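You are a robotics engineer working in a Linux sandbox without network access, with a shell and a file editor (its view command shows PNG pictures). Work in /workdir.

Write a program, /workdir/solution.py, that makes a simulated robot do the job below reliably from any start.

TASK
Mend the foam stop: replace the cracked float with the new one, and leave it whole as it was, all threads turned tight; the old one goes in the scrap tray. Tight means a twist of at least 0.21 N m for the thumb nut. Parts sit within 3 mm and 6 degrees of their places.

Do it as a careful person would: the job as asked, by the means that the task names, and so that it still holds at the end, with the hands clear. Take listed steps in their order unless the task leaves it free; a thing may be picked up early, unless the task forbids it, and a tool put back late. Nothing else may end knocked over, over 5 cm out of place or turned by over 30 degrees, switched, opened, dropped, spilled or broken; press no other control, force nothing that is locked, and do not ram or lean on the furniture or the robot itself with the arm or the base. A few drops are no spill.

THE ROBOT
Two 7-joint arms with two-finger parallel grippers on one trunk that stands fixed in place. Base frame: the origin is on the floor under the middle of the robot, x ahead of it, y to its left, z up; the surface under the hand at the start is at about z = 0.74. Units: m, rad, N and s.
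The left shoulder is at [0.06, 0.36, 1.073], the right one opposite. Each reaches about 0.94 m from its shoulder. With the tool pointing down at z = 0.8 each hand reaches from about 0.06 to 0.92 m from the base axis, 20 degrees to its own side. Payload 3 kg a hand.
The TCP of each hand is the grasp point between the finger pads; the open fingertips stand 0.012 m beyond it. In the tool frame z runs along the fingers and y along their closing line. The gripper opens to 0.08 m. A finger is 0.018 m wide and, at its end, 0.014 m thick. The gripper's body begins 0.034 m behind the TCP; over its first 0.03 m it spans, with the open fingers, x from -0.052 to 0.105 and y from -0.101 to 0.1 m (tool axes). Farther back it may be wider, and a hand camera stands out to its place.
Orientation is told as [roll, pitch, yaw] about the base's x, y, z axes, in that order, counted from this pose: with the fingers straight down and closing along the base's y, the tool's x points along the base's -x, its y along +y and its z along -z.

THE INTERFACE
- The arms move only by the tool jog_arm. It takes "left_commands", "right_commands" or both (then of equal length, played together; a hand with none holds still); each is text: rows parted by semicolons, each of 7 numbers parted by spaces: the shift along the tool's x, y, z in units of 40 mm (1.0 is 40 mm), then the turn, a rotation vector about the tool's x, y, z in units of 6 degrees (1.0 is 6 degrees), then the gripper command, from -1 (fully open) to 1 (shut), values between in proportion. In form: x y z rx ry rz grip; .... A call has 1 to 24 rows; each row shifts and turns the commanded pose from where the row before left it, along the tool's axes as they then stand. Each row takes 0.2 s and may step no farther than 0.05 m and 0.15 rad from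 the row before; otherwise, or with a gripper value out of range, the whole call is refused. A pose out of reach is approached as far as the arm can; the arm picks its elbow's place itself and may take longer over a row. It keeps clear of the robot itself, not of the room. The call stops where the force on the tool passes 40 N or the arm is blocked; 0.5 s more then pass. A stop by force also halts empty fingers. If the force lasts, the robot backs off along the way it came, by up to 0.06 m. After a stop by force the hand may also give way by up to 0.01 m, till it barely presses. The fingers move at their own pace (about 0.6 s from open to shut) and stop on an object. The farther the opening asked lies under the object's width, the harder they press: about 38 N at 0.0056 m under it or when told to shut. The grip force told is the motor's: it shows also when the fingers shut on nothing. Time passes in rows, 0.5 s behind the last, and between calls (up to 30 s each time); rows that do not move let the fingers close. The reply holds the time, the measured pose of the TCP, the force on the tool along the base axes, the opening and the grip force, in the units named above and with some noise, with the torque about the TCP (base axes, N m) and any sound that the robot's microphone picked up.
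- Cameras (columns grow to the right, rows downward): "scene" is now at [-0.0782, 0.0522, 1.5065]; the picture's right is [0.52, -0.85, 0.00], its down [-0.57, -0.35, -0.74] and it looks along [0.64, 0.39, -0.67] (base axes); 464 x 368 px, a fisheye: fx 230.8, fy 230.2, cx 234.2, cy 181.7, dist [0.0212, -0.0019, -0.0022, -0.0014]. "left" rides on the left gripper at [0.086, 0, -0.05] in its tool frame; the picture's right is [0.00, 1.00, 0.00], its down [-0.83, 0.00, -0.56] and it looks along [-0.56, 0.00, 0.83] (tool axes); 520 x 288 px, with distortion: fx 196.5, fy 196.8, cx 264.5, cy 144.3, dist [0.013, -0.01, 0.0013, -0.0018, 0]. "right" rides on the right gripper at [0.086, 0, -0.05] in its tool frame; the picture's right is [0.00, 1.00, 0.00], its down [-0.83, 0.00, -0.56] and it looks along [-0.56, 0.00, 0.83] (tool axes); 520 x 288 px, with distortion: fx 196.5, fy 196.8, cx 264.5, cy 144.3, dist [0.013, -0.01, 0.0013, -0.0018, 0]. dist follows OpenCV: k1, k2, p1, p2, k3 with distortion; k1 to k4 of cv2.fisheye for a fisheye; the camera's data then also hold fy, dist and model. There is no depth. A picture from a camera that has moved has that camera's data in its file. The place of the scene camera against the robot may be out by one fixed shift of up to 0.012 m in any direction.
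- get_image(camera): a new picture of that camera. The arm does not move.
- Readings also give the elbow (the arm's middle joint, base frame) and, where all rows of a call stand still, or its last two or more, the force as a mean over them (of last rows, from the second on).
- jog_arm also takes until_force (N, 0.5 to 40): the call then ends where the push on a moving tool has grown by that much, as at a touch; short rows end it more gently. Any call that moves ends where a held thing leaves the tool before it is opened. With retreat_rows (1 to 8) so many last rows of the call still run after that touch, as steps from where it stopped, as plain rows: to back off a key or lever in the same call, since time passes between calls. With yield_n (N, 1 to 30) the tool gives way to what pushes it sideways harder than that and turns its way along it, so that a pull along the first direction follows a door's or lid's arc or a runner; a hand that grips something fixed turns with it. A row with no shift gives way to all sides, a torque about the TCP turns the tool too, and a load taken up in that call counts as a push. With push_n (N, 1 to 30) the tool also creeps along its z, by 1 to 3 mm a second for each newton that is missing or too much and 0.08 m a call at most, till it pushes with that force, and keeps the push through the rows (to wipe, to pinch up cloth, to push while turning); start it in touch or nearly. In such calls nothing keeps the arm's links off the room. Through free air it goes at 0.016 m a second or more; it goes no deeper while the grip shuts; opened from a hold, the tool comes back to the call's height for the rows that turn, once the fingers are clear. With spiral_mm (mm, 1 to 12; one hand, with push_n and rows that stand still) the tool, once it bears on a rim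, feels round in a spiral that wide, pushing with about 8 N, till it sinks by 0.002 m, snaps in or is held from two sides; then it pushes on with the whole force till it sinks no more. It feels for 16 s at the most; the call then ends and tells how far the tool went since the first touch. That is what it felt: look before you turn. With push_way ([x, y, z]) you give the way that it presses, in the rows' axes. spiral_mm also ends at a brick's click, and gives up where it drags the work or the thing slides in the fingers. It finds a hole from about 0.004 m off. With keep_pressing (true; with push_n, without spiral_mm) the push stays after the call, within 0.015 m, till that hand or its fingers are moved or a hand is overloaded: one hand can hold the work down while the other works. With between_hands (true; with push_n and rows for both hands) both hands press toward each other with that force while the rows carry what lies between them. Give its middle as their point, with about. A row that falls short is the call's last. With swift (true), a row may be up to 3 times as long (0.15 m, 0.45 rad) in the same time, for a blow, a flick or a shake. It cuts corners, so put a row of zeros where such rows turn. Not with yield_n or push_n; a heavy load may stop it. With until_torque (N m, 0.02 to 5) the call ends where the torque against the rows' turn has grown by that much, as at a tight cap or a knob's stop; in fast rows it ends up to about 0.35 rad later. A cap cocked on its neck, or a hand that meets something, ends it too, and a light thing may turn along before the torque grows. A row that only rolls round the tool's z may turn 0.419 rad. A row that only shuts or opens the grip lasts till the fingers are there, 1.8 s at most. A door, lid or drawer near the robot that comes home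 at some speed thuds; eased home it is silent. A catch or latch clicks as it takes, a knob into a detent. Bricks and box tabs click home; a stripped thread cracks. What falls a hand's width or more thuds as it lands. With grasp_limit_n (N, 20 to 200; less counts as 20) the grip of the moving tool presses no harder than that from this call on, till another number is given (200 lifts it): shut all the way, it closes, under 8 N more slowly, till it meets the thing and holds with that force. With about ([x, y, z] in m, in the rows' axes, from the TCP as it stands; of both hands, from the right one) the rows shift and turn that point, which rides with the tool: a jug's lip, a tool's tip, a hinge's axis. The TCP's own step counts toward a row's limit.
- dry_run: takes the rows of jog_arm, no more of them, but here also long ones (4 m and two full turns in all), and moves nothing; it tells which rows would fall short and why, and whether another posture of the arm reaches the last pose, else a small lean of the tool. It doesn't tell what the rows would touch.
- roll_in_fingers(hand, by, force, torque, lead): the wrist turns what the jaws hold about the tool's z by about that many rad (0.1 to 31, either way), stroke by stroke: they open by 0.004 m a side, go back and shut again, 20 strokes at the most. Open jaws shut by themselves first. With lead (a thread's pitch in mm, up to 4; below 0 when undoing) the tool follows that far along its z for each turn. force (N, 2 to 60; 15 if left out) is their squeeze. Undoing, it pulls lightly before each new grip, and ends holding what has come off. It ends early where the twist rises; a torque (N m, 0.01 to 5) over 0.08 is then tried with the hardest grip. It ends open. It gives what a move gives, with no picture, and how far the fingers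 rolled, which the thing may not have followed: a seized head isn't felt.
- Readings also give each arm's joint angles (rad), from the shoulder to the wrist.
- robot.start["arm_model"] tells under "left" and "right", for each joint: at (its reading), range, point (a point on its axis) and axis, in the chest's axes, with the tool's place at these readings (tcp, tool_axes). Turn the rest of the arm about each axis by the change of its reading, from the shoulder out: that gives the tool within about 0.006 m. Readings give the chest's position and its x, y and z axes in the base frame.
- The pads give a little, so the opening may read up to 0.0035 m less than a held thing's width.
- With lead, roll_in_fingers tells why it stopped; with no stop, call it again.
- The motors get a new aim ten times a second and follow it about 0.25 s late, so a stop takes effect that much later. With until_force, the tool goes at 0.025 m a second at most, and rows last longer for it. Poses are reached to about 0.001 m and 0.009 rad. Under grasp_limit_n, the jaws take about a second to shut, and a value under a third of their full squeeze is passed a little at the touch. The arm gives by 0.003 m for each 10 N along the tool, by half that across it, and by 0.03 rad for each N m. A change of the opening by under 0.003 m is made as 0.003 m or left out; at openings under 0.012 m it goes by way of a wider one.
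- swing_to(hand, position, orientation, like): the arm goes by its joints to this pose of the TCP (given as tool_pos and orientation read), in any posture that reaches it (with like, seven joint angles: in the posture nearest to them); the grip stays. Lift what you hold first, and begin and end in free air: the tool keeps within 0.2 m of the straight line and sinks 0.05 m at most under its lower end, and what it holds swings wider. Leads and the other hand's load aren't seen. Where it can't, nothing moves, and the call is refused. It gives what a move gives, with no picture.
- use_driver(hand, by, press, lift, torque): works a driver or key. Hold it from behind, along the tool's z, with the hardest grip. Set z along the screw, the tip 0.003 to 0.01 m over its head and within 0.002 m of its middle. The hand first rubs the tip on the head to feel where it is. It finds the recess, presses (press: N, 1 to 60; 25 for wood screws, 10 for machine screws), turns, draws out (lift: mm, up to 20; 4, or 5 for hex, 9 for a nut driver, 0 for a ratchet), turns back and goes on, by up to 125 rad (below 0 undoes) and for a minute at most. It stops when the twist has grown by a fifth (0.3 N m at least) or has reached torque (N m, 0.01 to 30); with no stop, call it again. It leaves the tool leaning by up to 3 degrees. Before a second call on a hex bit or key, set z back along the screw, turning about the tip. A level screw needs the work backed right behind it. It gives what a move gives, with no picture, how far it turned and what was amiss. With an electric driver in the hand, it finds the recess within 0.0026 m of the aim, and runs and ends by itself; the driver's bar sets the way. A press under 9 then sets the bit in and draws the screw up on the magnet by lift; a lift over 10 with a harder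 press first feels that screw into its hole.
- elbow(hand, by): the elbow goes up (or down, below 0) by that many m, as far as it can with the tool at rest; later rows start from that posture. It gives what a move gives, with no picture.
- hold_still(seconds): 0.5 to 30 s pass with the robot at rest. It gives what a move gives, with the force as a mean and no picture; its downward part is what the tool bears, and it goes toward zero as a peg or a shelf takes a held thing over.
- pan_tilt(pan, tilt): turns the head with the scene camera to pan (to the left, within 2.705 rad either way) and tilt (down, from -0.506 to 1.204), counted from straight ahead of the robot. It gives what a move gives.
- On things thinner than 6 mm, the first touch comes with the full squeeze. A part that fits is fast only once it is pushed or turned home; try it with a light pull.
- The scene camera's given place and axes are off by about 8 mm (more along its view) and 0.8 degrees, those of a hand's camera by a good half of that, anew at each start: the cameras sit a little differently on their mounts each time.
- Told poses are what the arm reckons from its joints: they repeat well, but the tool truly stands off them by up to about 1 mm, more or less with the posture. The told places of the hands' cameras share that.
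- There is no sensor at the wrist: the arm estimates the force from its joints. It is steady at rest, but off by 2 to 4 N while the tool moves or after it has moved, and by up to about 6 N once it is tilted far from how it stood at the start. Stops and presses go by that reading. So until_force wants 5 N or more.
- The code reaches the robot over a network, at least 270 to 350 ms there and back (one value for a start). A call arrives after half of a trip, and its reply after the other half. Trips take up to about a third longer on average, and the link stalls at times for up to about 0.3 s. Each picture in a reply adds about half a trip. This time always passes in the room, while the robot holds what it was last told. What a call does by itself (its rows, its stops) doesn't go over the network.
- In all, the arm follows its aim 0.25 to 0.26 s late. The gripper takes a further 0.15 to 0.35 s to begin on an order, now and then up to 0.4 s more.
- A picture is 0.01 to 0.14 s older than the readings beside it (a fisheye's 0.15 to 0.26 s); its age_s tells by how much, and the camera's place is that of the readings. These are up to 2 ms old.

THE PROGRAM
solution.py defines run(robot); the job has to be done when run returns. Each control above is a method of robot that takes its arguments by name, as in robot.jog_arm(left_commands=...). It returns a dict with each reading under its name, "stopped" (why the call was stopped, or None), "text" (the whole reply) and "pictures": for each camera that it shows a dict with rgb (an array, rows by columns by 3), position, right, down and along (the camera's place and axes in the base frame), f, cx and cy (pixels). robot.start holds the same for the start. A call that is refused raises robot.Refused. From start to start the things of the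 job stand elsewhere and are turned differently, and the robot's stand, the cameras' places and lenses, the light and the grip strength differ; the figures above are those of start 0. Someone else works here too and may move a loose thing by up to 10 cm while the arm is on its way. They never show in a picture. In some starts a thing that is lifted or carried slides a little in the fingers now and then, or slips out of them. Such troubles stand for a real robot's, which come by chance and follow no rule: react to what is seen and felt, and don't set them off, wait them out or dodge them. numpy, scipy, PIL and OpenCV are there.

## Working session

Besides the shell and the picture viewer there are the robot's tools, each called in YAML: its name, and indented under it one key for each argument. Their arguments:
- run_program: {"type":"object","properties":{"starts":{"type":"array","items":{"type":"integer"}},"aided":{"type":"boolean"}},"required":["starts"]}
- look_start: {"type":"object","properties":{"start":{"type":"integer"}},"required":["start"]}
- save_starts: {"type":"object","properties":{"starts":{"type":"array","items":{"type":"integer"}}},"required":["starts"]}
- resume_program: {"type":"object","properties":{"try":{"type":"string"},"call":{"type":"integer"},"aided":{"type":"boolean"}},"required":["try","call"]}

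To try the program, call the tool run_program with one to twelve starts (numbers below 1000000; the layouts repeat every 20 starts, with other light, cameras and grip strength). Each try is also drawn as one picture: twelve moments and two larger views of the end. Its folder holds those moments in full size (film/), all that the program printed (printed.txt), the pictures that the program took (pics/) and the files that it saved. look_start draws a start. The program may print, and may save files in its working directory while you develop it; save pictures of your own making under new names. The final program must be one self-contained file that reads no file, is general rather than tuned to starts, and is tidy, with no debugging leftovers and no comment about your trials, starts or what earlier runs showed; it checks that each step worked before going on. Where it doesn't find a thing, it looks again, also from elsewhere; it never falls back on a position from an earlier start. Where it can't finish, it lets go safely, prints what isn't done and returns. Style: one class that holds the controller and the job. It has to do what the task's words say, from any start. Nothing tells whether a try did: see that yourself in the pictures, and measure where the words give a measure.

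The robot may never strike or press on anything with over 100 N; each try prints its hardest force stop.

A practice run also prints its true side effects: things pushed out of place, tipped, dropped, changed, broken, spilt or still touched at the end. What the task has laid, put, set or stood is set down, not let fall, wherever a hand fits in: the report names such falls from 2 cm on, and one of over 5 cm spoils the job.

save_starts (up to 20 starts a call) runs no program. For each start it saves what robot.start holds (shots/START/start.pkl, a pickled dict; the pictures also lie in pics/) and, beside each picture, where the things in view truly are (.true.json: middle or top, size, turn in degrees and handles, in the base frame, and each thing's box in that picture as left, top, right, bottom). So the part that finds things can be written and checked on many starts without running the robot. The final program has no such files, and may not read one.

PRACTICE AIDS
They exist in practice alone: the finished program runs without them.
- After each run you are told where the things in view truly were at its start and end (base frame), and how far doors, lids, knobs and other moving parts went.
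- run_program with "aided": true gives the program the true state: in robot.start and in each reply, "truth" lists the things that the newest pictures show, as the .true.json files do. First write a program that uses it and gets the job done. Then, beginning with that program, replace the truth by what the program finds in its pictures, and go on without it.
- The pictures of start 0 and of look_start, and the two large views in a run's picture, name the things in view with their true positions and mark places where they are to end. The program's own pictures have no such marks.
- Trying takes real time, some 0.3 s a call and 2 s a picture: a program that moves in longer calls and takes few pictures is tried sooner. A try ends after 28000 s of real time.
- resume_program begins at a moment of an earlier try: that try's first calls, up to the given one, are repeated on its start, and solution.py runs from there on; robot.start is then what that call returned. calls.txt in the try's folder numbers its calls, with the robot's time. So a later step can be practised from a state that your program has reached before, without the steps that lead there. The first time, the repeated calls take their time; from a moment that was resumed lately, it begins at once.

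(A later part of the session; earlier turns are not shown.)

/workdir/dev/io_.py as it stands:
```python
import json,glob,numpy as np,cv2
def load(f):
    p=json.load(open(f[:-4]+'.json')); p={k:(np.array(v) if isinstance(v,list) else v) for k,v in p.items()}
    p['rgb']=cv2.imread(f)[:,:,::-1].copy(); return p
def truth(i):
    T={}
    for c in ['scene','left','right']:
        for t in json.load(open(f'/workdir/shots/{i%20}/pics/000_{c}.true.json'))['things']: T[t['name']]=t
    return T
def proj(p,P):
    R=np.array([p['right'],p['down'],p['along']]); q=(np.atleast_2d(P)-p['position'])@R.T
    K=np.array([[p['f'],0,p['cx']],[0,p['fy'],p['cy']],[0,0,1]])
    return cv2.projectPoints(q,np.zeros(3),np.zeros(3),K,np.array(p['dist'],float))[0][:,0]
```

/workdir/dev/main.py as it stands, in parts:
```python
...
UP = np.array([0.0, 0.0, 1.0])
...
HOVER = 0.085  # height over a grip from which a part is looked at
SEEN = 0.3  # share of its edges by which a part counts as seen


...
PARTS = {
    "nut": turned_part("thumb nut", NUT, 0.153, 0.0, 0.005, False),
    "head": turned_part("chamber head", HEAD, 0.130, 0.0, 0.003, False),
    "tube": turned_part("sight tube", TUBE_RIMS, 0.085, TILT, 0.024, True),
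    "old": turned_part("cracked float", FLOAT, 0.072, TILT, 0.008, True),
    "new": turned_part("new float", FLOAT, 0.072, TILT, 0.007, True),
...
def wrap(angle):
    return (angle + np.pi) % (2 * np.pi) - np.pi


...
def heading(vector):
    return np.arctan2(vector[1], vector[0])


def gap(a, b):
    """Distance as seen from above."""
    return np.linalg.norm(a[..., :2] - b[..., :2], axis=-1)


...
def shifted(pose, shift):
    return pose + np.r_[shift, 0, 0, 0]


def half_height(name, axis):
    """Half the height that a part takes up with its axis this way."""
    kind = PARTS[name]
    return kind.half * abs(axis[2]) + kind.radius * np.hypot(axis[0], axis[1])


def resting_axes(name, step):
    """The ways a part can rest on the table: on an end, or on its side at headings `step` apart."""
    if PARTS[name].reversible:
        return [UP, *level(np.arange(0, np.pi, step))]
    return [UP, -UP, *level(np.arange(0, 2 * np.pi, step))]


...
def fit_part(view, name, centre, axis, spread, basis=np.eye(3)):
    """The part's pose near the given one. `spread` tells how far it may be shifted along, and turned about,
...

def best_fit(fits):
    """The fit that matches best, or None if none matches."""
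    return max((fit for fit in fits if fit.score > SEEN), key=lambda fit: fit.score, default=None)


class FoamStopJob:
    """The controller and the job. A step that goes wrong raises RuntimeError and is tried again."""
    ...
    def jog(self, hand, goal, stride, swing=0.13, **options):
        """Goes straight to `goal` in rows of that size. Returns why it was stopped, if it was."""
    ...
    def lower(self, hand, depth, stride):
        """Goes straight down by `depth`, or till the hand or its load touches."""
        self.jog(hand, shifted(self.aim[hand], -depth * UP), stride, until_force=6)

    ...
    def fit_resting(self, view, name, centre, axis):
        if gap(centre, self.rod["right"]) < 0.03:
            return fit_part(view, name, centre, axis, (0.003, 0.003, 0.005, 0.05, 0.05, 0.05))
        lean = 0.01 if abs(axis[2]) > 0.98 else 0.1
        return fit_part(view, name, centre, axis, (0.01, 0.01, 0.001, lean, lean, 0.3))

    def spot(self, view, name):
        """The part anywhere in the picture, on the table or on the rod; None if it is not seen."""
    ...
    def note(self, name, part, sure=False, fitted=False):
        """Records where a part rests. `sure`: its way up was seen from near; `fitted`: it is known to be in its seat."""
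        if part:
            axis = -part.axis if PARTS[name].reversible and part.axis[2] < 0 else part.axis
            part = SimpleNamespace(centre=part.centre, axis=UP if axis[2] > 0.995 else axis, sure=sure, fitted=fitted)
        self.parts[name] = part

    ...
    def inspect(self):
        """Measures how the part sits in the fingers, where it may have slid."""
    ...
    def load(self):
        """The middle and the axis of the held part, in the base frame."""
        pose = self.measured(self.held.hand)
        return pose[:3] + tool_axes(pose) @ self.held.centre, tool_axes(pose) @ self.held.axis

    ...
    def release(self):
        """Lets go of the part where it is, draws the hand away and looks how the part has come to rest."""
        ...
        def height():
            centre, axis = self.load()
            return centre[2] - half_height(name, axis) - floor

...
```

```bash
cd /workdir; sed -n 420,820p dev/main.py
```

```text
    def move(self, hand, goal, stride=None):
        """Goes through free air to `goal`, more gently with a part in the hand."""
        for _ in range(3):
            if np.all(np.abs(goal - self.aim[hand]) < [0.002] * 3 + [0.02] * 3):
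                return
            stopped = self.jog(hand, goal, stride or (0.025 if self.held else 0.045), 0.1 if self.held else 0.13)
            if stopped:
                raise RuntimeError(f"the {hand} hand was stopped on its way: {stopped}")
        raise RuntimeError(f"the {hand} hand does not reach its aim")

    def lower(self, hand, depth, stride):
        """Goes straight down by `depth`, or till the hand or its load touches."""
        self.jog(hand, shifted(self.aim[hand], -depth * UP), stride, until_force=6)

    def rise(self, hand):
        """Goes straight up to a height for looking, and clear of the rod if it is near."""
        pose = self.aim[hand]
        height = min(pose[2] + HOVER, max(pose[2], self.table + 0.16))
        if self.rod and gap(pose, self.rod[hand]) < 0.05:
            height = max(height, self.over_rod(hand, pose))
        if height > pose[2] + 0.002:
            stopped = self.jog(hand, shifted(pose, (height - pose[2]) * UP), 0.012)
            if stopped:
                raise RuntimeError(f"the {hand} hand was stopped on its way up: {stopped}")

    def set_jaws(self, hand, opening, force=30):
        self.jaws[hand] = min(opening, 0.08)
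        self.jog(hand, self.aim[hand], 1, grasp_limit_n=force)

    def grips(self, hand, name):
        return abs(self.state[f"{hand}_opening"] - 2 * PARTS[name].radius + 0.001) < 0.005

    # Planning

    def obstacles(self):
        """What stands on the table, as upright cylinders: x, y, top and radius."""
        foot = self.rod["right"]
        things = [(foot + ROD_TOP * UP, 0.005), (foot + 0.053 * UP, 0.036)]
        if self.pipes is not None:
            things += [(foot + side * way * level(self.pipes) + 0.032 * UP, 0.011)
                       for side in (-1, 1) for way in (0.044, 0.056, 0.068)]
        if self.tray:
            corners = np.array([(1, 1), (-1, 1), (-1, -1), (1, -1), (1, 1)]) * TRAY / 2
            for start, end in zip(corners, corners[1:]):
                things += [(self.tray.centre + self.tray.axes @ [x, y, TRAY_HEIGHT], 0.003)
                           for x, y in np.linspace(start, end, 16)]
        for name, part in self.parts.items():
            if part:
                kind, top = PARTS[name], part.centre + half_height(name, part.axis) * UP
                way = max(kind.half - 0.6 * kind.radius, 0) * part.axis * [1, 1, 0]
                things += [(top + side * way, kind.radius) for side in (-1, 0, 1)]
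        return np.array([(*top, radius) for top, radius in things])

    def outline(self, hand):
        """Points on the hand and its load, in the tool's axes."""
        if not self.held:
            return hand_points(self.jaws[hand])
        kind, frame = PARTS[self.held.name], frame_of(self.held.axis)
        load = np.vstack([circle(share * kind.radius, end * kind.half, 12) for end in (-1, 1) for share in (0.5, 1)])
        return np.vstack([hand_points(2 * kind.radius + 0.014), self.held.centre + load @ frame.T])

    def clearance(self, outline, poses, obstacles):
        """For each pose, the least distance of the outline from the obstacles and from anything tall."""
        points = poses[:, None, :3] + outline @ tool_axes(poses).transpose(0, 2, 1)
        apart = np.maximum(gap(points[:, :, None], obstacles) - obstacles[:, 3], points[..., 2:] - obstacles[:, 2])
        height = points[..., 2] - self.table
        room = sample(self.tall_room, (points[..., 1::-1] - GRID[0, 0, ::-1]) / CELL)
        return np.minimum(apart.min(axis=2), np.maximum(room + 0.15 * height, height - TALL)).min(axis=1)

    def over_rod(self, hand, pose):
        """The height of the TCP at which the hand and its load pass over the rod."""
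        lowest = (self.outline(hand) @ tool_axes(pose)[2]).min()
        return self.table + ROD_TOP + (0.025 if self.held else 0.045) - lowest

    def route(self, hand, goal):
        """Corners of the lowest clear way to `goal`: up, across and down."""
        outline, obstacles, start = self.outline(hand), self.obstacles(), self.aim[hand]
        margin = min(0.03, self.clearance(outline, np.array([start, goal]), obstacles).min() - 0.002)
        across = self.line(start, goal, 0.01, 0.08)
        across[:, 2] = max(start[2], goal[2])
        while across[0, 2] < self.table + TALL + 0.1 and self.clearance(outline, across, obstacles).min() < margin:
            across[:, 2] += 0.02
        return [across[0], across[-1], goal]

    def travel(self, hand, goal):
        for corner in self.route(hand, goal):
            self.move(hand, corner)

    def park(self, hand):
        self.travel(hand, np.array([0.36, 0.47 * SIDE[hand], self.table + 0.36, 0, 0, -0.3 * SIDE[hand]]))

    def postures(self, hand, point, tilt, offset=np.zeros(3), yaws=None, cost=0.0):
        """The clear poses that put `offset` (tool's axes) on `point`, each as (cost, hand, pose)."""
        bearing = heading(point[:2] - SHOULDER[hand])
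        turns = WRIST_TURNS if yaws is None else 0.8 + wrap(SIDE[hand] * (bearing - np.array(yaws)) - 0.8)
        poses = np.array([[*point, 0, tilt, bearing - SIDE[hand] * angle] for angle in turns])
        poses[:, :3] -= tool_axes(poses) @ offset
        obstacles = self.obstacles()
        obstacles[gap(obstacles, point) < 0.03, 2] = 0
        rooms = self.clearance(self.outline(hand), poses, obstacles)
        return [(cost + strain(hand, pose) + 2 * ramp(room, 0.03, 0) ** 2 + 0.08 * abs(pose[5] - self.aim[hand][5]),
                 hand, pose) for pose, room in zip(poses, rooms) if room > 0.001]

    def hover(self, hand, pose):
        """The pose from which the hand goes straight down to `pose`."""
        height = self.over_rod(hand, pose) if gap(pose, self.rod[hand]) < 0.05 else 0
        return shifted(pose, max(height - pose[2], 0.04 if self.held else HOVER) * UP)

    def choose(self, postures, purpose, descend=True):
        """The cheapest posture that the arm reaches, the other hand being out of its way."""
        for _, hand, pose in sorted(postures, key=lambda posture: posture[0])[:16]:
            self.park("left" if hand == "right" else "right")
            corners = [self.aim[hand], *self.route(hand, self.hover(hand, pose) if descend else pose), pose]
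            poses = np.vstack([corners[0], *(self.line(a, b, 0.2, 0.5)[1:] for a, b in zip(corners, corners[1:]))])
            if len(poses) <= 25 and "fall short" not in self.robot.dry_run(**self.rows(hand, poses))["text"]:
                return hand, pose
        raise RuntimeError(f"no hand reaches {purpose}")

    def free_spots(self, hand):
        """Bare places on the table near the stop, with room around them; the handiest first."""
        spots, room = GRID[::7, ::7].reshape(-1, 2), self.wood_room[::7, ::7].ravel()
        obstacles = self.obstacles()
        apart = (gap(spots[:, None], obstacles) - obstacles[:, 3]).min(axis=1)
        cost = (4 * gap(spots, self.rod[hand]) + ((gap(spots, SHOULDER[hand]) - 0.52) / 0.2) ** 2
                + 3 * ramp(room, 0.11, 0.04) ** 2 + 3 * ramp(apart, 0.12, 0.04) ** 2)
        return [(cost[i], np.r_[spots[i], self.table]) for i in np.argsort(cost)[:12]
                if room[i] > 0.045 and apart[i] > 0.045]

    # Seeing

    def look(self, hand):
        picture = self.robot.get_image(camera=hand)["pictures"][hand]
        return remount(make_view(picture, self.measured(hand), self.state[f"{hand}_opening"]), self.mount[hand])

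    def map_table(self, views):
        """Maps the table: where it is bare, and where something large, such as the leaflet, stands on it."""
        def mask(cells, operation, size):
            return cv2.morphologyEx(cells.astype(np.uint8), operation, np.ones((int(size / CELL) | 1,) * 2, np.uint8))

        def distance(cells):
            return cv2.distanceTransform(cells.astype(np.uint8), cv2.DIST_L2, 5) * CELL

        def share(cue):
            plans, seen = zip(*(plan_view(view, view.cues[cue], self.table) for view in views))
            return np.sum(plans, axis=0) / np.maximum(np.sum(seen, axis=0), 1)

        wood = mask(share("wood") > 0.45, cv2.MORPH_OPEN, 0.03)
        known = wood | mask(share("tray") > 0.3, cv2.MORPH_OPEN, 0.03)
        front = GRID[np.argmax(wood.mean(axis=1) > 0.15), 0, 0]
        disc = cv2.getStructuringElement(cv2.MORPH_ELLIPSE, (int(0.14 / CELL) | 1,) * 2)
        tall = cv2.morphologyEx(1 - known, cv2.MORPH_OPEN, disc)
        for _ in range(12):
            tall = mask(tall, cv2.MORPH_DILATE, CELL * 2) & (1 - known)
        self.surface = (tall == 0) & (GRID[..., 0] >= front)
        tall[GRID[..., 0] < front + 0.1] = 0
        self.tall_room = distance(1 - tall) - 3 * distance(tall)
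        self.wood_room = distance(mask(wood, cv2.MORPH_CLOSE, 0.015) & self.surface)

    def guesses(self, view, name):
        """Places and axes at which the picture may show the part resting on the table."""
        kind, cue = PARTS[name], view.cues[name]
        if name != "tube":
            plan = blobs(plan_view(view, cue, self.table + 0.9 * kind.half)[0], kind.radius) * self.surface
            return [(place, axis) for _, place in peaks(plan, 0.08, 4) for axis in resting_axes(name, np.pi / 6)]
        rims = np.vstack([circle(kind.radius - 0.0015, end * kind.half, 12) for end in (-1, 1)])
        cue, layers, found = cv2.dilate(cue, np.ones((3, 3), np.uint8)), {}, []
        for axis in resting_axes(name, np.pi / 18):
            plan = 0
            for point in rims @ frame_of(axis).T:
                layer = round((half_height(name, axis) + point[2]) / 0.004)
                if layer not in layers:
                    layers[layer] = plan_view(view, cue, self.table + 0.004 * layer)[0]
                plan = plan + np.roll(layers[layer], -np.round(point[:2] / CELL).astype(int), axis=(0, 1))
            found += [(match, place, axis) for match, place in peaks(plan / len(rims) * self.surface, 0.3, 3)]
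        return [guess[1:] for guess in sorted(found, key=lambda guess: -guess[0])[:15]]

    def fit_resting(self, view, name, centre, axis):
        if gap(centre, self.rod["right"]) < 0.03:
            return fit_part(view, name, centre, axis, (0.003, 0.003, 0.005, 0.05, 0.05, 0.05))
        lean = 0.01 if abs(axis[2]) > 0.98 else 0.1
        return fit_part(view, name, centre, axis, (0.01, 0.01, 0.001, lean, lean, 0.3))

    def spot(self, view, name):
        """The part anywhere in the picture, on the table or on the rod; None if it is not seen."""
        foot, kind = self.rod["right"], PARTS[name]
        taken = [part.centre for other, part in self.parts.items() if part and other != name] + [foot]
        poses = [(np.r_[place, self.table + half_height(name, axis)], axis) for place, axis in self.guesses(view, name)
                 if gap(np.array(taken), place).min() > 0.02]
        poses += [(foot + height * UP, UP) for height in np.arange(kind.seat, ROD_TOP + kind.half + 0.004, 0.007)]
        return best_fit(self.fit_resting(view, name, *pose) for pose in poses)

    def confirm(self, hand, name):
        """Looks whether the part is where it was thought to be. Notes where it is, or that it is not seen."""
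        view, part = self.look(hand), self.parts[name]
        found = best_fit([self.fit_resting(view, name, part.centre, part.axis)])
        other = None if found and found.score > 0.5 and part.axis[2] > 0.98 and part.sure else self.spot(view, name)
        if other and (not found or other.score > found.score + 0.1 * part.sure):
            found = other
        self.note(name, found, sure=found is not None and gap(found.centre, view.eye) < 0.15)
        if not found:
            raise RuntimeError(f"the {PARTS[name].label} is not seen where it was")

    def note(self, name, part, sure=False, fitted=False):
        """Records where a part rests. `sure`: its way up was seen from near; `fitted`: it is known to be in its seat."""
        if part:
            axis = -part.axis if PARTS[name].reversible and part.axis[2] < 0 else part.axis
            part = SimpleNamespace(centre=part.centre, axis=UP if axis[2] > 0.995 else axis, sure=sure, fitted=fitted)
        self.parts[name] = part

    def spot_tray(self, view):
        """Notes where the picture shows the tray; returns it, or None."""
        plan = plan_view(view, view.cues["tray"] - view.cues["wood"], self.table + TRAY_HEIGHT * 0.75)[0]
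        match, place, angle = match_rectangle(plan, TRAY, self.surface & (cv2.blur(plan, (25, 25)) > 0.15))
        if match < 0.5:
            return None
        self.tray = SimpleNamespace(centre=np.r_[place, self.table], axes=turn(angle * UP))
        return self.tray

    def search(self, find, label, near):
        """Looks over the table from one place after another, beginning at `near`, till find(view) gives something."""
        places = [np.array([x, y]) for x in (0.38, 0.55, 0.72) for y in (-0.4, -0.15, 0.1, 0.35)]
        for place in [near[:2], *sorted(places, key=lambda place: gap(place, near))]:
            hands = [self.held.hand] if self.held else SIDE
            tilt = self.aim[self.held.hand][4] if self.held else 0.3
            postures = [posture for hand in hands for posture in self.postures(
                hand, np.r_[place, self.table + 0.24], tilt, cost=0.3 * gap(self.aim[hand], place))]
            try:
                hand, pose = self.choose(postures, "a place to look from", descend=False)
            except RuntimeError:
                continue
            self.travel(hand, pose)
            found = find(self.look(hand))
            if found:
                return found
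        raise LookupError(f"the {label} is nowhere to be seen")

    def inspect(self):
        """Measures how the part sits in the fingers, where it may have slid."""
        held = self.held
        view = self.look(held.hand)
        found = best_fit(fit_part(view, held.name, view.tcp + view.tool @ held.centre - slide * UP,
                                  view.tool @ held.axis, (0.005, 0.001, 0.005, 0.005, 0.02, 0.005), view.tool)
                         for slide in (0, 0.006, 0.012, 0.018, -0.006))
        if found:
            held.centre = (found.centre - view.tcp) @ view.tool * [1, 0, 1]
            axis = unit(found.axis @ view.tool * [1, 0, 1])
            if axis @ held.axis < np.cos(0.05):
                held.axis = axis

    def load(self):
        """The middle and the axis of the held part, in the base frame."""
        pose = self.measured(self.held.hand)
        return pose[:3] + tool_axes(pose) @ self.held.centre, tool_axes(pose) @ self.held.axis

    # Getting to know the place

    def find_stop(self):
        """Looks at the table from above with both hands till the nut shows on top of the stop."""
        views = []
        for x, y in ((0.42, 0.18), (0.55, 0.16), (0.36, 0.3), (0.6, 0.3)):
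            for hand in sorted(SIDE, key=lambda hand: -SIDE[hand] * self.aim[hand][1]):
                self.move(hand, np.array([x, y * SIDE[hand], self.table + 0.4, 0, 0.1, 0]))
                views.append(self.look(hand))
            self.map_table(views)
            plans = [plan_view(view, view.cues["nut"], self.table + PARTS["nut"].seat)[0] for view in views]
            agreed = np.sort([blobs(plan, PARTS["nut"].radius) for plan in plans], axis=0)[-2]
            for _, place in peaks(agreed * self.surface, 0.15, 1):
                return np.r_[place, self.table], views
        raise LookupError("the foam stop is nowhere to be seen")

    def calibrate(self, hand):
        """Looks at the nut from several sides, which gives the rod's place and the camera's true mounting."""
        self.park("left" if hand == "right" else "right")
        top = self.rod[hand] + PARTS["nut"].seat * UP
        bearing, views = heading(top[:2] - SHOULDER[hand]), []
        for angle, tilt, height in ((0, 0, 0.11), (-1.2, 0, 0.08), (1, 0, 0.07), (2.4, 0, 0.07), (2.1, TILT, 0.075)):
            yaw = bearing - SIDE[hand] * angle
            postures = self.postures(hand, top + height * UP, tilt, yaws=yaw + np.array([0, -0.3, 0.3]))
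            postures = [(abs(pose[5] - yaw), hand, pose) for _, _, pose in postures]
            try:
                self.travel(*self.choose(postures, "a view of the nut", descend=False))
                views.append(self.look(hand))
            except RuntimeError as trouble:
                print(f"One view is left out: {trouble}.")
        if len(views) >= 3:
            x, score = fit_edges(lambda x: [(remount(view, x[:6]), "nut", top + x[6:], np.eye(3)) for view in views],
                                 np.array([0.004] * 3 + [0.007] * 3 + [0.01, 0.01, 0.003]),
                                 (0.018, 0.012, 0.008, 0.005, 0.003, 0.002, 0.001, 0.001))
            if score > 0.5:
                self.mount[hand] = x[:6]
                self.rod[hand] = self.rod[hand] + x[6:]
                return [remount(view, x[:6]) for view in views]
        raise LookupError(f"the nut is not seen well enough by the {hand} hand")

    def survey(self):
        foot, views = self.find_stop()
        self.rod = {hand: foot for hand in SIDE}
        self.note("head", SimpleNamespace(centre=foot + PARTS["head"].seat * UP, axis=UP))
        for hand in SIDE:
            views += self.calibrate(hand)
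        self.table = np.mean([foot[2] for foot in self.rod.values()])
        for name in ("old", "tube", "head", "nut"):
            seat = self.rod["right"] + PARTS[name].seat * UP
            self.note(name, SimpleNamespace(centre=seat, axis=UP), sure=True, fitted=True)
        self.map_table(views)
        plate = np.mean([plan_view(view, 1 - 2 * view.cues["wood"], self.table + 0.004)[0] for view in views], axis=0)
        self.pipes = match_rectangle(plate, PLATE, gap(GRID, self.rod["right"]) < 0.006)[2]
        if not any(self.spot_tray(view) for view in views[::-1]):
            self.search(self.spot_tray, "scrap tray", foot)
        for view in views[::-1]:
            self.note("new", self.spot(view, "new"))
            if self.parts["new"]:
                break

    # Handling parts

    def grasps(self, name, to_fit):
        """Postures for taking a part from where it rests. A part that is to be fitted is best taken as it is
        fitted; failing that, so that it can be set down upright, or nearer to that, or at least elsewhere."""
        kind, part = PARTS[name], self.parts[name]
        on_rod = gap(part.centre, self.rod["right"]) < 0.015
        floor = max(part.centre[2] - half_height(name, part.axis), self.table)
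        yaws = None if abs(part.axis[2]) > 0.95 else heading(part.axis) + np.array([0, np.pi])
        goal = self.tray.centre if name == "old" else self.rod["right"]
        postures = []
        for hand in SIDE:
            self.jaws[hand] = min(2 * kind.radius + 0.02, 0.08)
            far = ((gap(goal, SHOULDER[hand]) - 0.5) / 0.33) ** 4 + 0.3 * (hand == "left")
            for tilt in [kind.tilt] if on_rod else (0, TILT / 2, TILT, BACK_TILT):
                point = part.centre + kind.rise * part.axis * (part.axis[2] > -0.7)
                point[2] = max(point[2], floor + (0.019 if tilt else 0.015))
                if part.fitted:
                    point[:2] = self.rod[hand][:2]
                for cost, _, pose in self.postures(hand, point, tilt, yaws=yaws, cost=far):
                    quarters = righting_tilt(name, tilt, part.axis @ tool_axes(pose))[1]
                    if part.axis[2] > 0.95:
                        cost += 4 * (to_fit and tilt != kind.tilt) + 0.5 * (tilt != kind.tilt)
                    elif name != "old":
                        cost += 8 if quarters is None else 0
                    postures.append((cost, hand, pose))
        return postures

    def approach(self, name, to_fit):
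        """Brings a hand's open fingers around the part, and returns that hand."""
        kind = PARTS[name]
        for _ in range(5):
            planned = self.parts[name]
            hand, pose = self.choose(self.grasps(name, to_fit), f"the {kind.label}")
            self.travel(hand, self.hover(hand, pose))
            if planned.fitted:
                break
            self.confirm(hand, name)
            part = self.parts[name]
            if np.linalg.norm(part.centre - planned.centre) < 0.005 and part.axis @ planned.axis > 0.99:
                pose = shifted(pose, part.centre - planned.centre)
                break
        else:
            raise RuntimeError(f"the {kind.label} does not stay in one place")
        self.jog(hand, np.r_[pose[:2], self.aim[hand][2], pose[3:]], 0.01)
        for _ in range(2):
            self.lower(hand, self.aim[hand][2] - pose[2], 0.005)
            if self.aim[hand][2] < pose[2] + 0.002:
                break
        if self.aim[hand][2] > pose[2] + 0.005:
            self.forget_loose_things()
            raise RuntimeError(f"something is in the way to the {kind.label}")
        if not planned.fitted:
            expected = self.parts[name].centre
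            self.confirm(hand, name)
            offset = (self.parts[name].centre - expected) * [1, 1, 0]
            if np.linalg.norm(offset) > 0.005:
                raise RuntimeError(f"the {kind.label} has moved")
            if np.linalg.norm(offset) > 0.0015:
                self.jog(hand, shifted(self.aim[hand], offset), 0.003, until_force=6)
        return hand

    def forget_loose_things(self):
        """After an unexpected touch, whatever lies loose on the table has to be looked for again."""
        for name, part in self.parts.items():
            if part and not part.fitted and not (name == "old" and self.in_tray(name)):
                self.parts[name] = None

    def unscrew(self, hand):
        for _ in range(6):
            stopped = self.command(hand, "roll_in_fingers", hand=hand, by=-31, force=35, lead=-PITCH_MM)
            if "come off" in (stopped or ""):
                return
        raise RuntimeError("the thumb nut does not come off its thread")

    def pick(self, name, to_fit):
        hand = self.approach(name, to_fit)
        kind, part, pose = PARTS[name], self.parts[name], self.measured(hand)
        centre = (part.centre - pose[:3]) @ tool_axes(pose) * [1, 0, 1]
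        if name == "nut" and gap(part.centre, self.rod[hand]) < 0.005 and part.centre[2] < self.table + ROD_TOP + 0.006:
            self.note(name, part, sure=True)
            self.unscrew(hand)
            centre = kind.rise * UP
        self.set_jaws(hand, 0)
        self.parts[name] = None
        if not self.grips(hand, name):
```

```bash
cd /workdir; sed -n 820,1300p dev/main.py; cat dev/off.py
```

```text
        if not self.grips(hand, name):
            raise RuntimeError(f"the fingers have not got the {kind.label}")
        self.held = SimpleNamespace(hand=hand, name=name, centre=centre,
                                    axis=unit(part.axis @ tool_axes(pose) * [1, 0, 1]))
        self.rise(hand)
        self.inspect()

    def release(self):
        """Lets go of the part where it is, draws the hand away and looks how the part has come to rest."""
        hand, name = self.held.hand, self.held.name
        centre, axis = self.load()
        self.held = None
        self.note(name, SimpleNamespace(centre=centre, axis=axis), sure=axis[2] > 0.995)
        self.set_jaws(hand, 2 * PARTS[name].radius + 0.014)
        self.rise(hand)
        self.confirm(hand, name)

    def resting_postures(self, place, tilt, cost=0.0):
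        """Postures in which the held part rests on `place`."""
        held = self.held
        axis = tool_axes(np.array([0, 0, 0, 0, tilt, 0])) @ held.axis
        return self.postures(held.hand, place + half_height(held.name, axis) * UP, tilt, held.centre, cost=cost)

    def set_down(self, floor):
        """Lowers the held part till it rests at the height `floor`, and lets go."""
        hand, name = self.held.hand, self.held.name

        def height():
            centre, axis = self.load()
            return centre[2] - half_height(name, axis) - floor

        for _ in range(3):
            self.lower(hand, height() + 0.01, 0.003)
            self.inspect()
            if height() < 0.006:
                return self.release()
        self.forget_loose_things()
        raise RuntimeError(f"something is in the way under the {PARTS[name].label}")

    def put_aside(self):
        """Sets the held part down on a bare place, as near to upright as its grip allows."""
        held = self.held
        tilt, _ = righting_tilt(held.name, self.aim[held.hand][4], held.axis)
        postures = [posture for cost, spot in self.free_spots(held.hand)
                    for posture in self.resting_postures(spot, tilt, cost)]
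        hand, pose = self.choose(postures, f"a free place for the {PARTS[held.name].label}")
        self.travel(hand, self.hover(hand, pose))
        self.inspect()
        self.set_down(self.table)

    def put_in_tray(self):
        """Sets the held part down in the tray, wherever that stands by the time the hand is over it."""
        held = self.held
        upright, _ = righting_tilt(held.name, self.aim[held.hand][4], held.axis)
        for _ in range(4):
            tray = self.tray
            postures = [posture for tilt in {upright, self.aim[held.hand][4]} for x in (0, -0.02, 0.02)
                        for posture in self.resting_postures(tray.centre + tray.axes @ [x, 0, TRAY_FLOOR], tilt,
                                                             20 * abs(x))]
            hand, pose = self.choose(postures, "the scrap tray")
            self.travel(hand, shifted(pose, 0.1 * UP))
            if not self.spot_tray(self.look(hand)):
                self.search(self.spot_tray, "scrap tray", tray.centre)
            elif gap(self.tray.centre, tray.centre) < 0.008 and abs(self.tray.axes[:, 0] @ tray.axes[:, 0]) > 0.97:
                self.inspect()
                return self.set_down(self.table + TRAY_FLOOR)
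        raise RuntimeError("the scrap tray does not stay in one place")

    def put_on_rod(self):
        """Lowers the held part over the rod into its seat, feeling for the way in where it bears on a rim."""
        held, kind = self.held, PARTS[self.held.name]
        tilt, quarters = righting_tilt(held.name, self.aim[held.hand][4], held.axis)
        if quarters != 0 or abs(tilt - kind.tilt) > 0.1:
            return self.put_aside()
        seat = self.rod[held.hand] + self.loose_seat(held.name) * UP
        hand, pose = self.choose(self.postures(held.hand, seat, tilt, held.centre), "the rod")
        self.travel(hand, self.hover(hand, pose))
        self.inspect()
        pose[4], _ = righting_tilt(held.name, tilt, held.axis)
        pose[:3] = seat - tool_axes(pose) @ held.centre
        self.jog(hand, self.hover(hand, pose), 0.01)
        for feel in (False, False, True, False, True, False):
            if feel:
                self.command(hand, "jog_arm", **self.rows(hand, np.array([self.aim[hand]] * 3)), push_n=8, spiral_mm=4,
                             push_way=[float(value) for value in -tool_axes(self.aim[hand])[2]])
            else:
                self.lower(hand, self.load()[0][2] - seat[2] + 0.005, 0.003)
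            self.inspect()
            if self.load()[0][2] < seat[2] + 0.0033:
                return self.release()
        raise RuntimeError(f"the {kind.label} does not go onto its seat")

    @staticmethod
    def loose_seat(name):
        """The height to which a part sinks on the rod by itself."""
        return PARTS[name].seat + THREAD * (name == "nut")

    def is_aside(self, name):
        part = self.parts[name]
        return part.axis[2] > 0.98 and gap(part.centre, self.rod["right"]) > 0.1 and not self.in_tray(name, -0.02)

    def in_tray(self, name, margin=0.012):
        offset = (self.parts[name].centre - self.tray.centre) @ self.tray.axes
        return np.all(np.abs(offset[:2]) < np.array(TRAY) / 2 - margin) and offset[2] < TRAY_HEIGHT + 0.005

    def is_on_rod(self, name):
        part = self.parts[name]
        return (gap(part.centre, self.rod["right"]) < 0.005 and part.axis[2] > 0.99
                and part.centre[2] < self.table + self.loose_seat(name) + 0.004)

    def recover(self):
        """Gets the hands back into free air after a step has gone wrong."""
        for hand in SIDE:
            if self.jaws[hand] == 0 and not (self.held and self.held.hand == hand):
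                self.set_jaws(hand, max(self.state[f"{hand}_opening"] + 0.015, 0.045))
                self.command(hand, "hold_still", seconds=2)
            self.rise(hand)

    def bring(self, name, put, arrived):
        """Moves a part by `put` till `arrived` holds for where it is seen, whatever happens to it on the way."""
        label, last_seen, troubled = PARTS[name].label, self.rod["right"], False
        for _ in range(14):
            try:
                if troubled:
                    troubled = False
                    self.recover()
                if not self.held:
                    if not self.parts[name]:
                        self.note(name, self.search(lambda view: self.spot(view, name), label, last_seen))
                    if arrived(name):
                        return
                    last_seen = self.parts[name].centre
                    self.pick(name, put == self.put_on_rod)
                put()
            except RuntimeError as trouble:
                print(f"Trying again: {trouble}.")
                troubled = True
                last_seen = min(self.aim.values(), key=lambda pose: pose[2])[:3]
        raise RuntimeError(f"the {label} could not be brought to its place")

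    # The job

    def refit(self, name):
        self.bring(name, self.put_on_rod, self.is_on_rod)
        self.note(name, self.parts[name], sure=True, fitted=True)

    def nip_up(self, hand):
        """Turns the nut on with the hardest grip; returns the twist that it stood."""
        pose = self.aim[hand].copy()
        pose[5] = heading(pose[:2] - SHOULDER[hand]) - 0.6 * SIDE[hand]
        self.move(hand, pose)
        self.set_jaws(hand, 0, force=200)
        slack, twists = self.state[f"{hand}_ft_torque"][2], []
        for _ in range(4):
            self.jog(hand, self.aim[hand] - [0, 0, 0, 0, 0, 0.09], 1, 0.03, until_torque=0.6)
            twists.append(self.state[f"{hand}_ft_torque"][2] - slack)
        self.set_jaws(hand, 0.05)
        return np.median(twists)

    def tighten(self):
        """Runs the nut down its thread, and checks that it is home and stands the twist asked for."""
        kind = PARTS["nut"]
        for _ in range(3):
            hand = self.approach("nut", True)
            for _ in range(5):
                if self.command(hand, "roll_in_fingers", hand=hand, by=31, force=15, lead=PITCH_MM, torque=0.3):
                    break
            twist = self.nip_up(hand)
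            self.rise(hand)
            view = self.look(hand)
            nut = best_fit(self.fit_resting(view, "nut", self.rod[hand] + height * UP, UP)
                           for height in (kind.seat, kind.seat + THREAD))
            if nut:
                self.note("nut", nut, sure=True, fitted=True)
                if twist > TIGHT and nut.centre[2] < self.rod[hand][2] + kind.seat + 0.002:
                    return
        raise RuntimeError("the thumb nut does not turn tight")

    def clear_hands(self):
        """Sets down what is still held, and takes both hands away."""
        try:
            self.recover()
            if self.held:
                self.put_aside()
        except (RuntimeError, self.robot.Refused) as trouble:
            print(f"While letting go: {trouble}.")
        if self.held:
            hand, self.held = self.held.hand, None
            self.lower(hand, self.aim[hand][2] - self.table, 0.004)
            self.set_jaws(hand, 0.08)
            self.rise(hand)
        for hand in sorted(SIDE, key=lambda hand: self.aim[hand][2]) if self.rod else ():
            self.park(hand)

    def run(self):
        steps = [
            ("finding the things", self.survey),
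            ("taking off the nut", lambda: self.bring("nut", self.put_aside, self.is_aside)),
            ("taking off the head", lambda: self.bring("head", self.put_aside, self.is_aside)),
            ("taking off the tube", lambda: self.bring("tube", self.put_aside, self.is_aside)),
            ("scrapping the cracked float", lambda: self.bring("old", self.put_in_tray, self.in_tray)),
            ("fitting the new float", lambda: self.refit("new")),
            ("refitting the tube", lambda: self.refit("tube")),
            ("refitting the head", lambda: self.refit("head")),
            ("refitting the nut", lambda: self.refit("nut")),
            ("tightening the nut", self.tighten),
        ]
        troubles = (RuntimeError, LookupError, self.robot.Refused)
        try:
            while steps:
                steps[0][1]()
                steps.pop(0)
            print("The foam stop is mended, and the cracked float lies in the scrap tray.")
        except troubles as trouble:
            print(f"Stopped: {trouble}. Not done: {', '.join(title for title, _ in steps)}.")
        try:
            self.clear_hands()
        except troubles as trouble:
            print(f"The hands are not clear: {trouble}.")


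def run(robot):
    FoamStopJob(robot).run()
import sys; sys.path.insert(0,'/workdir/dev')
from io_ import load,truth
import glob,json,time,pickle
from main import *
import main
np.set_printoptions(precision=4,suppress=True,linewidth=220)
CAM=np.array([[0,1,0],[-0.8280,0,-0.5607],[-0.5607,0,0.8280]])
def V(f,opening=0.08):
    p=load(f); A=np.array([p['right'],p['down'],p['along']]); tool=A.T@CAM
    tcp=p['position']-tool@np.array([0.086,0,-0.05])
    pose=np.r_[tcp,Rotation.from_matrix(tool*[-1,1,-1]).as_euler('xyz')]
    v=make_view(p,pose,opening); v.rgb=p['rgb']; return v
def draw(view,items,size=300,margin=12):
    allp=[];F=[]
    for name,c,a in items:
        fr=frame_of(a); local,across,px,w=find_edges(view,name,c,fr,2)
        m=project(view,c+local@fr.T); allp.append(m); F.append((m,px,w))
    allp=np.concatenate(allp); allp=allp[allp[:,0]>-500]
    if not len(allp): allp=np.array([[0,0],[520,288]])
    mid=(allp.min(0)+allp.max(0))/2; half=(allp.max(0)-allp.min(0)).max()/2+margin; s=size/(2*half)
    M=np.array([[s,0,size/2-s*mid[0]],[0,s,size/2-s*mid[1]]])
    im=cv2.warpAffine(view.rgb,M,(size,size),flags=cv2.INTER_CUBIC)
    for m,px,w in F:
        for a,b,k in zip(m,px,w):
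            cv2.circle(im,tuple(int(q) for q in np.round(M@[*a,1])),1,(0,255,0) if k>0.4 and np.linalg.norm(a-b)<1 else (255,0,0),-1)
    return im
def mont(ims,cols,out='/workdir/pics/a.png'):
    h,w=ims[0].shape[:2]; M=np.zeros((h*((len(ims)+cols-1)//cols),w*cols,3),np.uint8)
    for i,im in enumerate(ims): M[(i//cols)*h:(i//cols+1)*h,(i%cols)*w:(i%cols+1)*w]=im
    cv2.imwrite(out,M[:,:,::-1])
def job(i=0):
    return FoamStopJob(SimpleNamespace(start=pickle.load(open(f'/workdir/shots/{i%20}/start.pkl','rb'))))
def mapim(j,T=None):
    im=np.zeros(GRID.shape[:2]+(3,),np.uint8); im[...,1]=np.clip(j.wood_room*1500,0,255); im[...,0]=(j.tall_room<=0)*200; im[...,2]=j.surface*90
    px=lambda p:(int((p[1]+0.7)/CELL),int((p[0]-0.12)/CELL))
    if T:
        for n,t in T.items():
            if 'centre' not in t: continue
            c=np.array(t['centre']); R=turn(np.radians(t['yaw'])*UP); s=np.array(t['size'])/2
            cv2.polylines(im,[np.array([px(c+R@(s*[a,b,0])) for a,b in ((1,1),(-1,1),(-1,-1),(1,-1))])],True,(255,255,255),1)
    if j.rod:
        for o in j.obstacles(): cv2.circle(im,px(o),max(1,int(o[3]/CELL)),(255,255,0),1)
    return im[::-1,::-1]
```

```bash
cd /workdir; python - <<'E'
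import re
s=open('dev/main.py').read()
def rep(a,b):
    global s
    assert s.count(a)==1,(s.count(a),a)
    s=s.replace(a,b)
rep('''SEEN = 0.3  # share of its edges by which a part counts as seen
''','''SEEN = 0.38  # share of its edges by which a part counts as seen
''')
rep('''def best_fit(fits):
    """The fit that matches best, or None if none matches."""
    return max((fit for fit in fits if fit.score > SEEN), key=lambda fit: fit.score, default=None)
''','''def best_fit(fits, least=SEEN):
    """The fit that matches best, or None if none matches."""
    return max((fit for fit in fits if fit and fit.score > least), key=lambda fit: fit.score, default=None)
''')
rep('''        """Goes straight down by `depth`, or till the hand or its load touches."""
        self.jog(hand, shifted(self.aim[hand], -depth * UP), stride, until_force=6)
''','''        """Goes straight down by `depth`, or till the hand or its load touches. Returns whether it touched."""
        return bool(self.jog(hand, shifted(self.aim[hand], -depth * UP), stride, until_force=6))
''')
rep('''        return best_fit(self.fit_resting(view, name, *pose) for pose in poses)

''','''        first = best_fit((self.fit_resting(view, name, *pose) for pose in poses), least=0.25)
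        if not first or gap(first.centre, foot) < 0.03:
            return best_fit([first])
        sight = (first.centre - view.eye) / (first.centre[2] - view.eye[2])
        poses = [(first.centre + (self.table + half_height(name, axis) - first.centre[2]) * sight, axis)
                 for axis in resting_axes(name, np.pi / 6)]
        return best_fit([first, *(self.fit_resting(view, name, *pose) for pose in poses)])

''')
rep('''        found = best_fit(fit_part(view, held.name, view.tcp + view.tool @ held.centre - slide * UP,
                                  view.tool @ held.axis, (0.005, 0.001, 0.005, 0.005, 0.02, 0.005), view.tool)
                         for slide in (0, 0.006, 0.012, 0.018, -0.006))
''','''        found = best_fit((fit_part(view, held.name, view.tcp + view.tool @ held.centre - slide * UP,
                                   view.tool @ held.axis, (0.005, 0.001, 0.005, 0.005, 0.02, 0.005), view.tool)
                          for slide in (0, 0.006, 0.012, 0.018, -0.006)), least=0.3)
''')
rep('''        for view in views[::-1]:
            self.note("new", self.spot(view, "new"))
            if self.parts["new"]:
                break
''','''        self.note("new", best_fit(self.spot(view, "new") for view in views))
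''')
rep('''            self.lower(hand, height() + 0.01, 0.003)
            self.inspect()
            if height() < 0.006:
                return self.release()
''','''            touched = self.lower(hand, max(height(), 0) + 0.008, 0.003)
            self.inspect()
            if touched and height() < 0.006:
                return self.release()
''')
open('dev/main.py','w').write(s)
E
cat > dev/wrap.py <<'E'


# ---- development wrapper (not part of the final program)
import time as _time
np.set_printoptions(precision=4, suppress=True, linewidth=220)
_TN = {v.label: k for k, v in PARTS.items()}


class _Spy:
    def __init__(self, robot):
        self._r = robot; self.start = robot.start; self.Refused = robot.Refused; self.n = 0; self.truth = {}; self.t = 0; self.npic = 0
        self._upd(robot.start)
    def _upd(self, r):
        self.t = r.get('time_s', self.t)
        for t in r.get('truth') or []:
            if 'centre' in t: self.truth[_TN.get(t['name'], t['name'])] = t
    def __getattr__(self, k):
        f = getattr(self._r, k)
        def g(**kw):
            self.n += 1
            r = f(**kw); self._upd(r)
            if k == 'dry_run':
                if 'fall short' in r['text']: print('   dry', r['text'][:200].replace('\n', ' '))
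            elif r.get('stopped'): print(f'   [{self.n} t={self.t:.0f}] {k} stopped: {r["stopped"]}')
            return r
        return g


def _err(j, name, centre):
    t = j.robot.truth.get(name)
    return '' if t is None else f' err(mm) {np.round(1000 * (centre - np.array(t["centre"])), 1)} tilt {t.get("tilt")} yaw {t.get("yaw")}'


def _trace(name, after=None):
    f = getattr(FoamStopJob, name)
    def g(self, *a, **k):
        args = ' '.join(str(x) for x in a if isinstance(x, (str, bool)))
        if not after: print(f'[{self.robot.n} t={self.robot.t:.0f}] {name} {args}')
        r = f(self, *a, **k)
        if after: print(f'[{self.robot.n} t={self.robot.t:.0f}]   {name} {args}: {after(self, r, *a)}')
        return r
    setattr(FoamStopJob, name, g)


def _part(j, name):
    p = j.parts[name]
    return 'None' if not p else f'{p.centre} ax {p.axis} sure {p.sure}' + _err(j, name, p.centre)


_bf = best_fit
_last = [None]
def best_fit(fits, least=SEEN):
    fits = list(fits); r = _bf(fits, least)
    _last[0] = round(max([f.score for f in fits if f] + [0]), 2)
    return r


for _n in ('pick', 'put_aside', 'put_in_tray', 'put_on_rod', 'tighten', 'recover', 'clear_hands', 'search', 'unscrew', 'release'): _trace(_n)
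_trace('confirm', lambda j, r, hand, name: f'sc {_last[0]} ' + _part(j, name))
_trace('inspect', lambda j, r: f'{j.held.name} sc {_last[0]} c {1000 * j.held.centre} ax {j.held.axis}' + _err(j, j.held.name, j.load()[0]))
_trace('calibrate', lambda j, r, hand: f'{len(r)} views mount {j.mount[hand]} rod {j.rod[hand]}' + _err(j, 'nut', j.rod[hand] + 0.153 * UP))
_trace('survey', lambda j, r: f'table {j.table:.4f} pipes {np.degrees(j.pipes):.0f} new {_last[0]} {_part(j, "new")}')
_trace('spot_tray', lambda j, r, v: 'None' if not r else f'{r.centre} {np.degrees(heading(r.axes[:, 0])):.0f}' + _err(j, 'scrap tray', r.centre))
_trace('choose', lambda j, r, ps, purpose: f'{r[0]} {r[1]} cost {[round(p[0], 2) for p in ps if p[2] is r[1]]} of {len(ps)}')
_trace('nip_up', lambda j, r, hand: f'{r:.3f}')
_trace('lower', lambda j, r, hand, d, s: f'by {d:.4f} touched {r} z {j.aim[hand][2]:.4f} F {j.state[hand + "_ft_force"]}')


def run(robot):
    try:
        FoamStopJob(_Spy(robot)).run()
    except Exception:
        import traceback; print(traceback.format_exc())
    print('\n' * 3000)
E
cat > dev/build.sh <<'E'
#!/bin/sh
cd /workdir; cat dev/main.py dev/wrap.py "$@" > solution.py; python -c "import ast;ast.parse(open('solution.py').read())"
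E
chmod +x dev/build.sh; dev/build.sh; python -c "import solution"; ls runs
```

```text
002_start4
003_start4
004_start4
005_start4
006_start4
007_start4
008_start4
009_start4
010_start4
011_start21
011_start23
011_start25
011_start26
011_start27
011_start28
011_start29
011_start32
012_start4
013_start4
```

run_program:
  starts: [40]
  aided: true

```text
start 40: the program ran to its end; ended at 1233 s after 921 calls; force stops 0; side effects: none; picture: runs/014_start40/film.png
truly, at the start (base frame, m): new float middle [0.593, 0.144, 0.759], turned -22.0 degrees; sight tube middle [0.525, 0.1, 0.825], turned -90.0 degrees; chamber head middle [0.525, 0.1, 0.87], turned -90.0 degrees; thumb nut middle [0.525, 0.1, 0.893], turned -90.0 degrees; cracked float middle [0.525, 0.1, 0.812], turned -90.0 degrees; fob scrap top [0.669, -0.077, 0.744], turned -93.0 degrees; scrap tray middle [0.669, -0.077, 0.754], turned -93.0 degrees
truly, at the end (base frame, m): new float middle [0.593, 0.144, 0.759], turned -22.0 degrees; sight tube middle [0.372, -0.047, 0.78], turned -105.0 degrees; chamber head middle [0.498, -0.09, 0.753], turned -88.0 degrees; thumb nut middle [0.371, 0.078, 0.75], turned -96.0 degrees; cracked float middle [0.263, 0.142, 0.759], turned -67.0 degrees; fob scrap top [0.669, -0.077, 0.744], turned -93.0 degrees
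```

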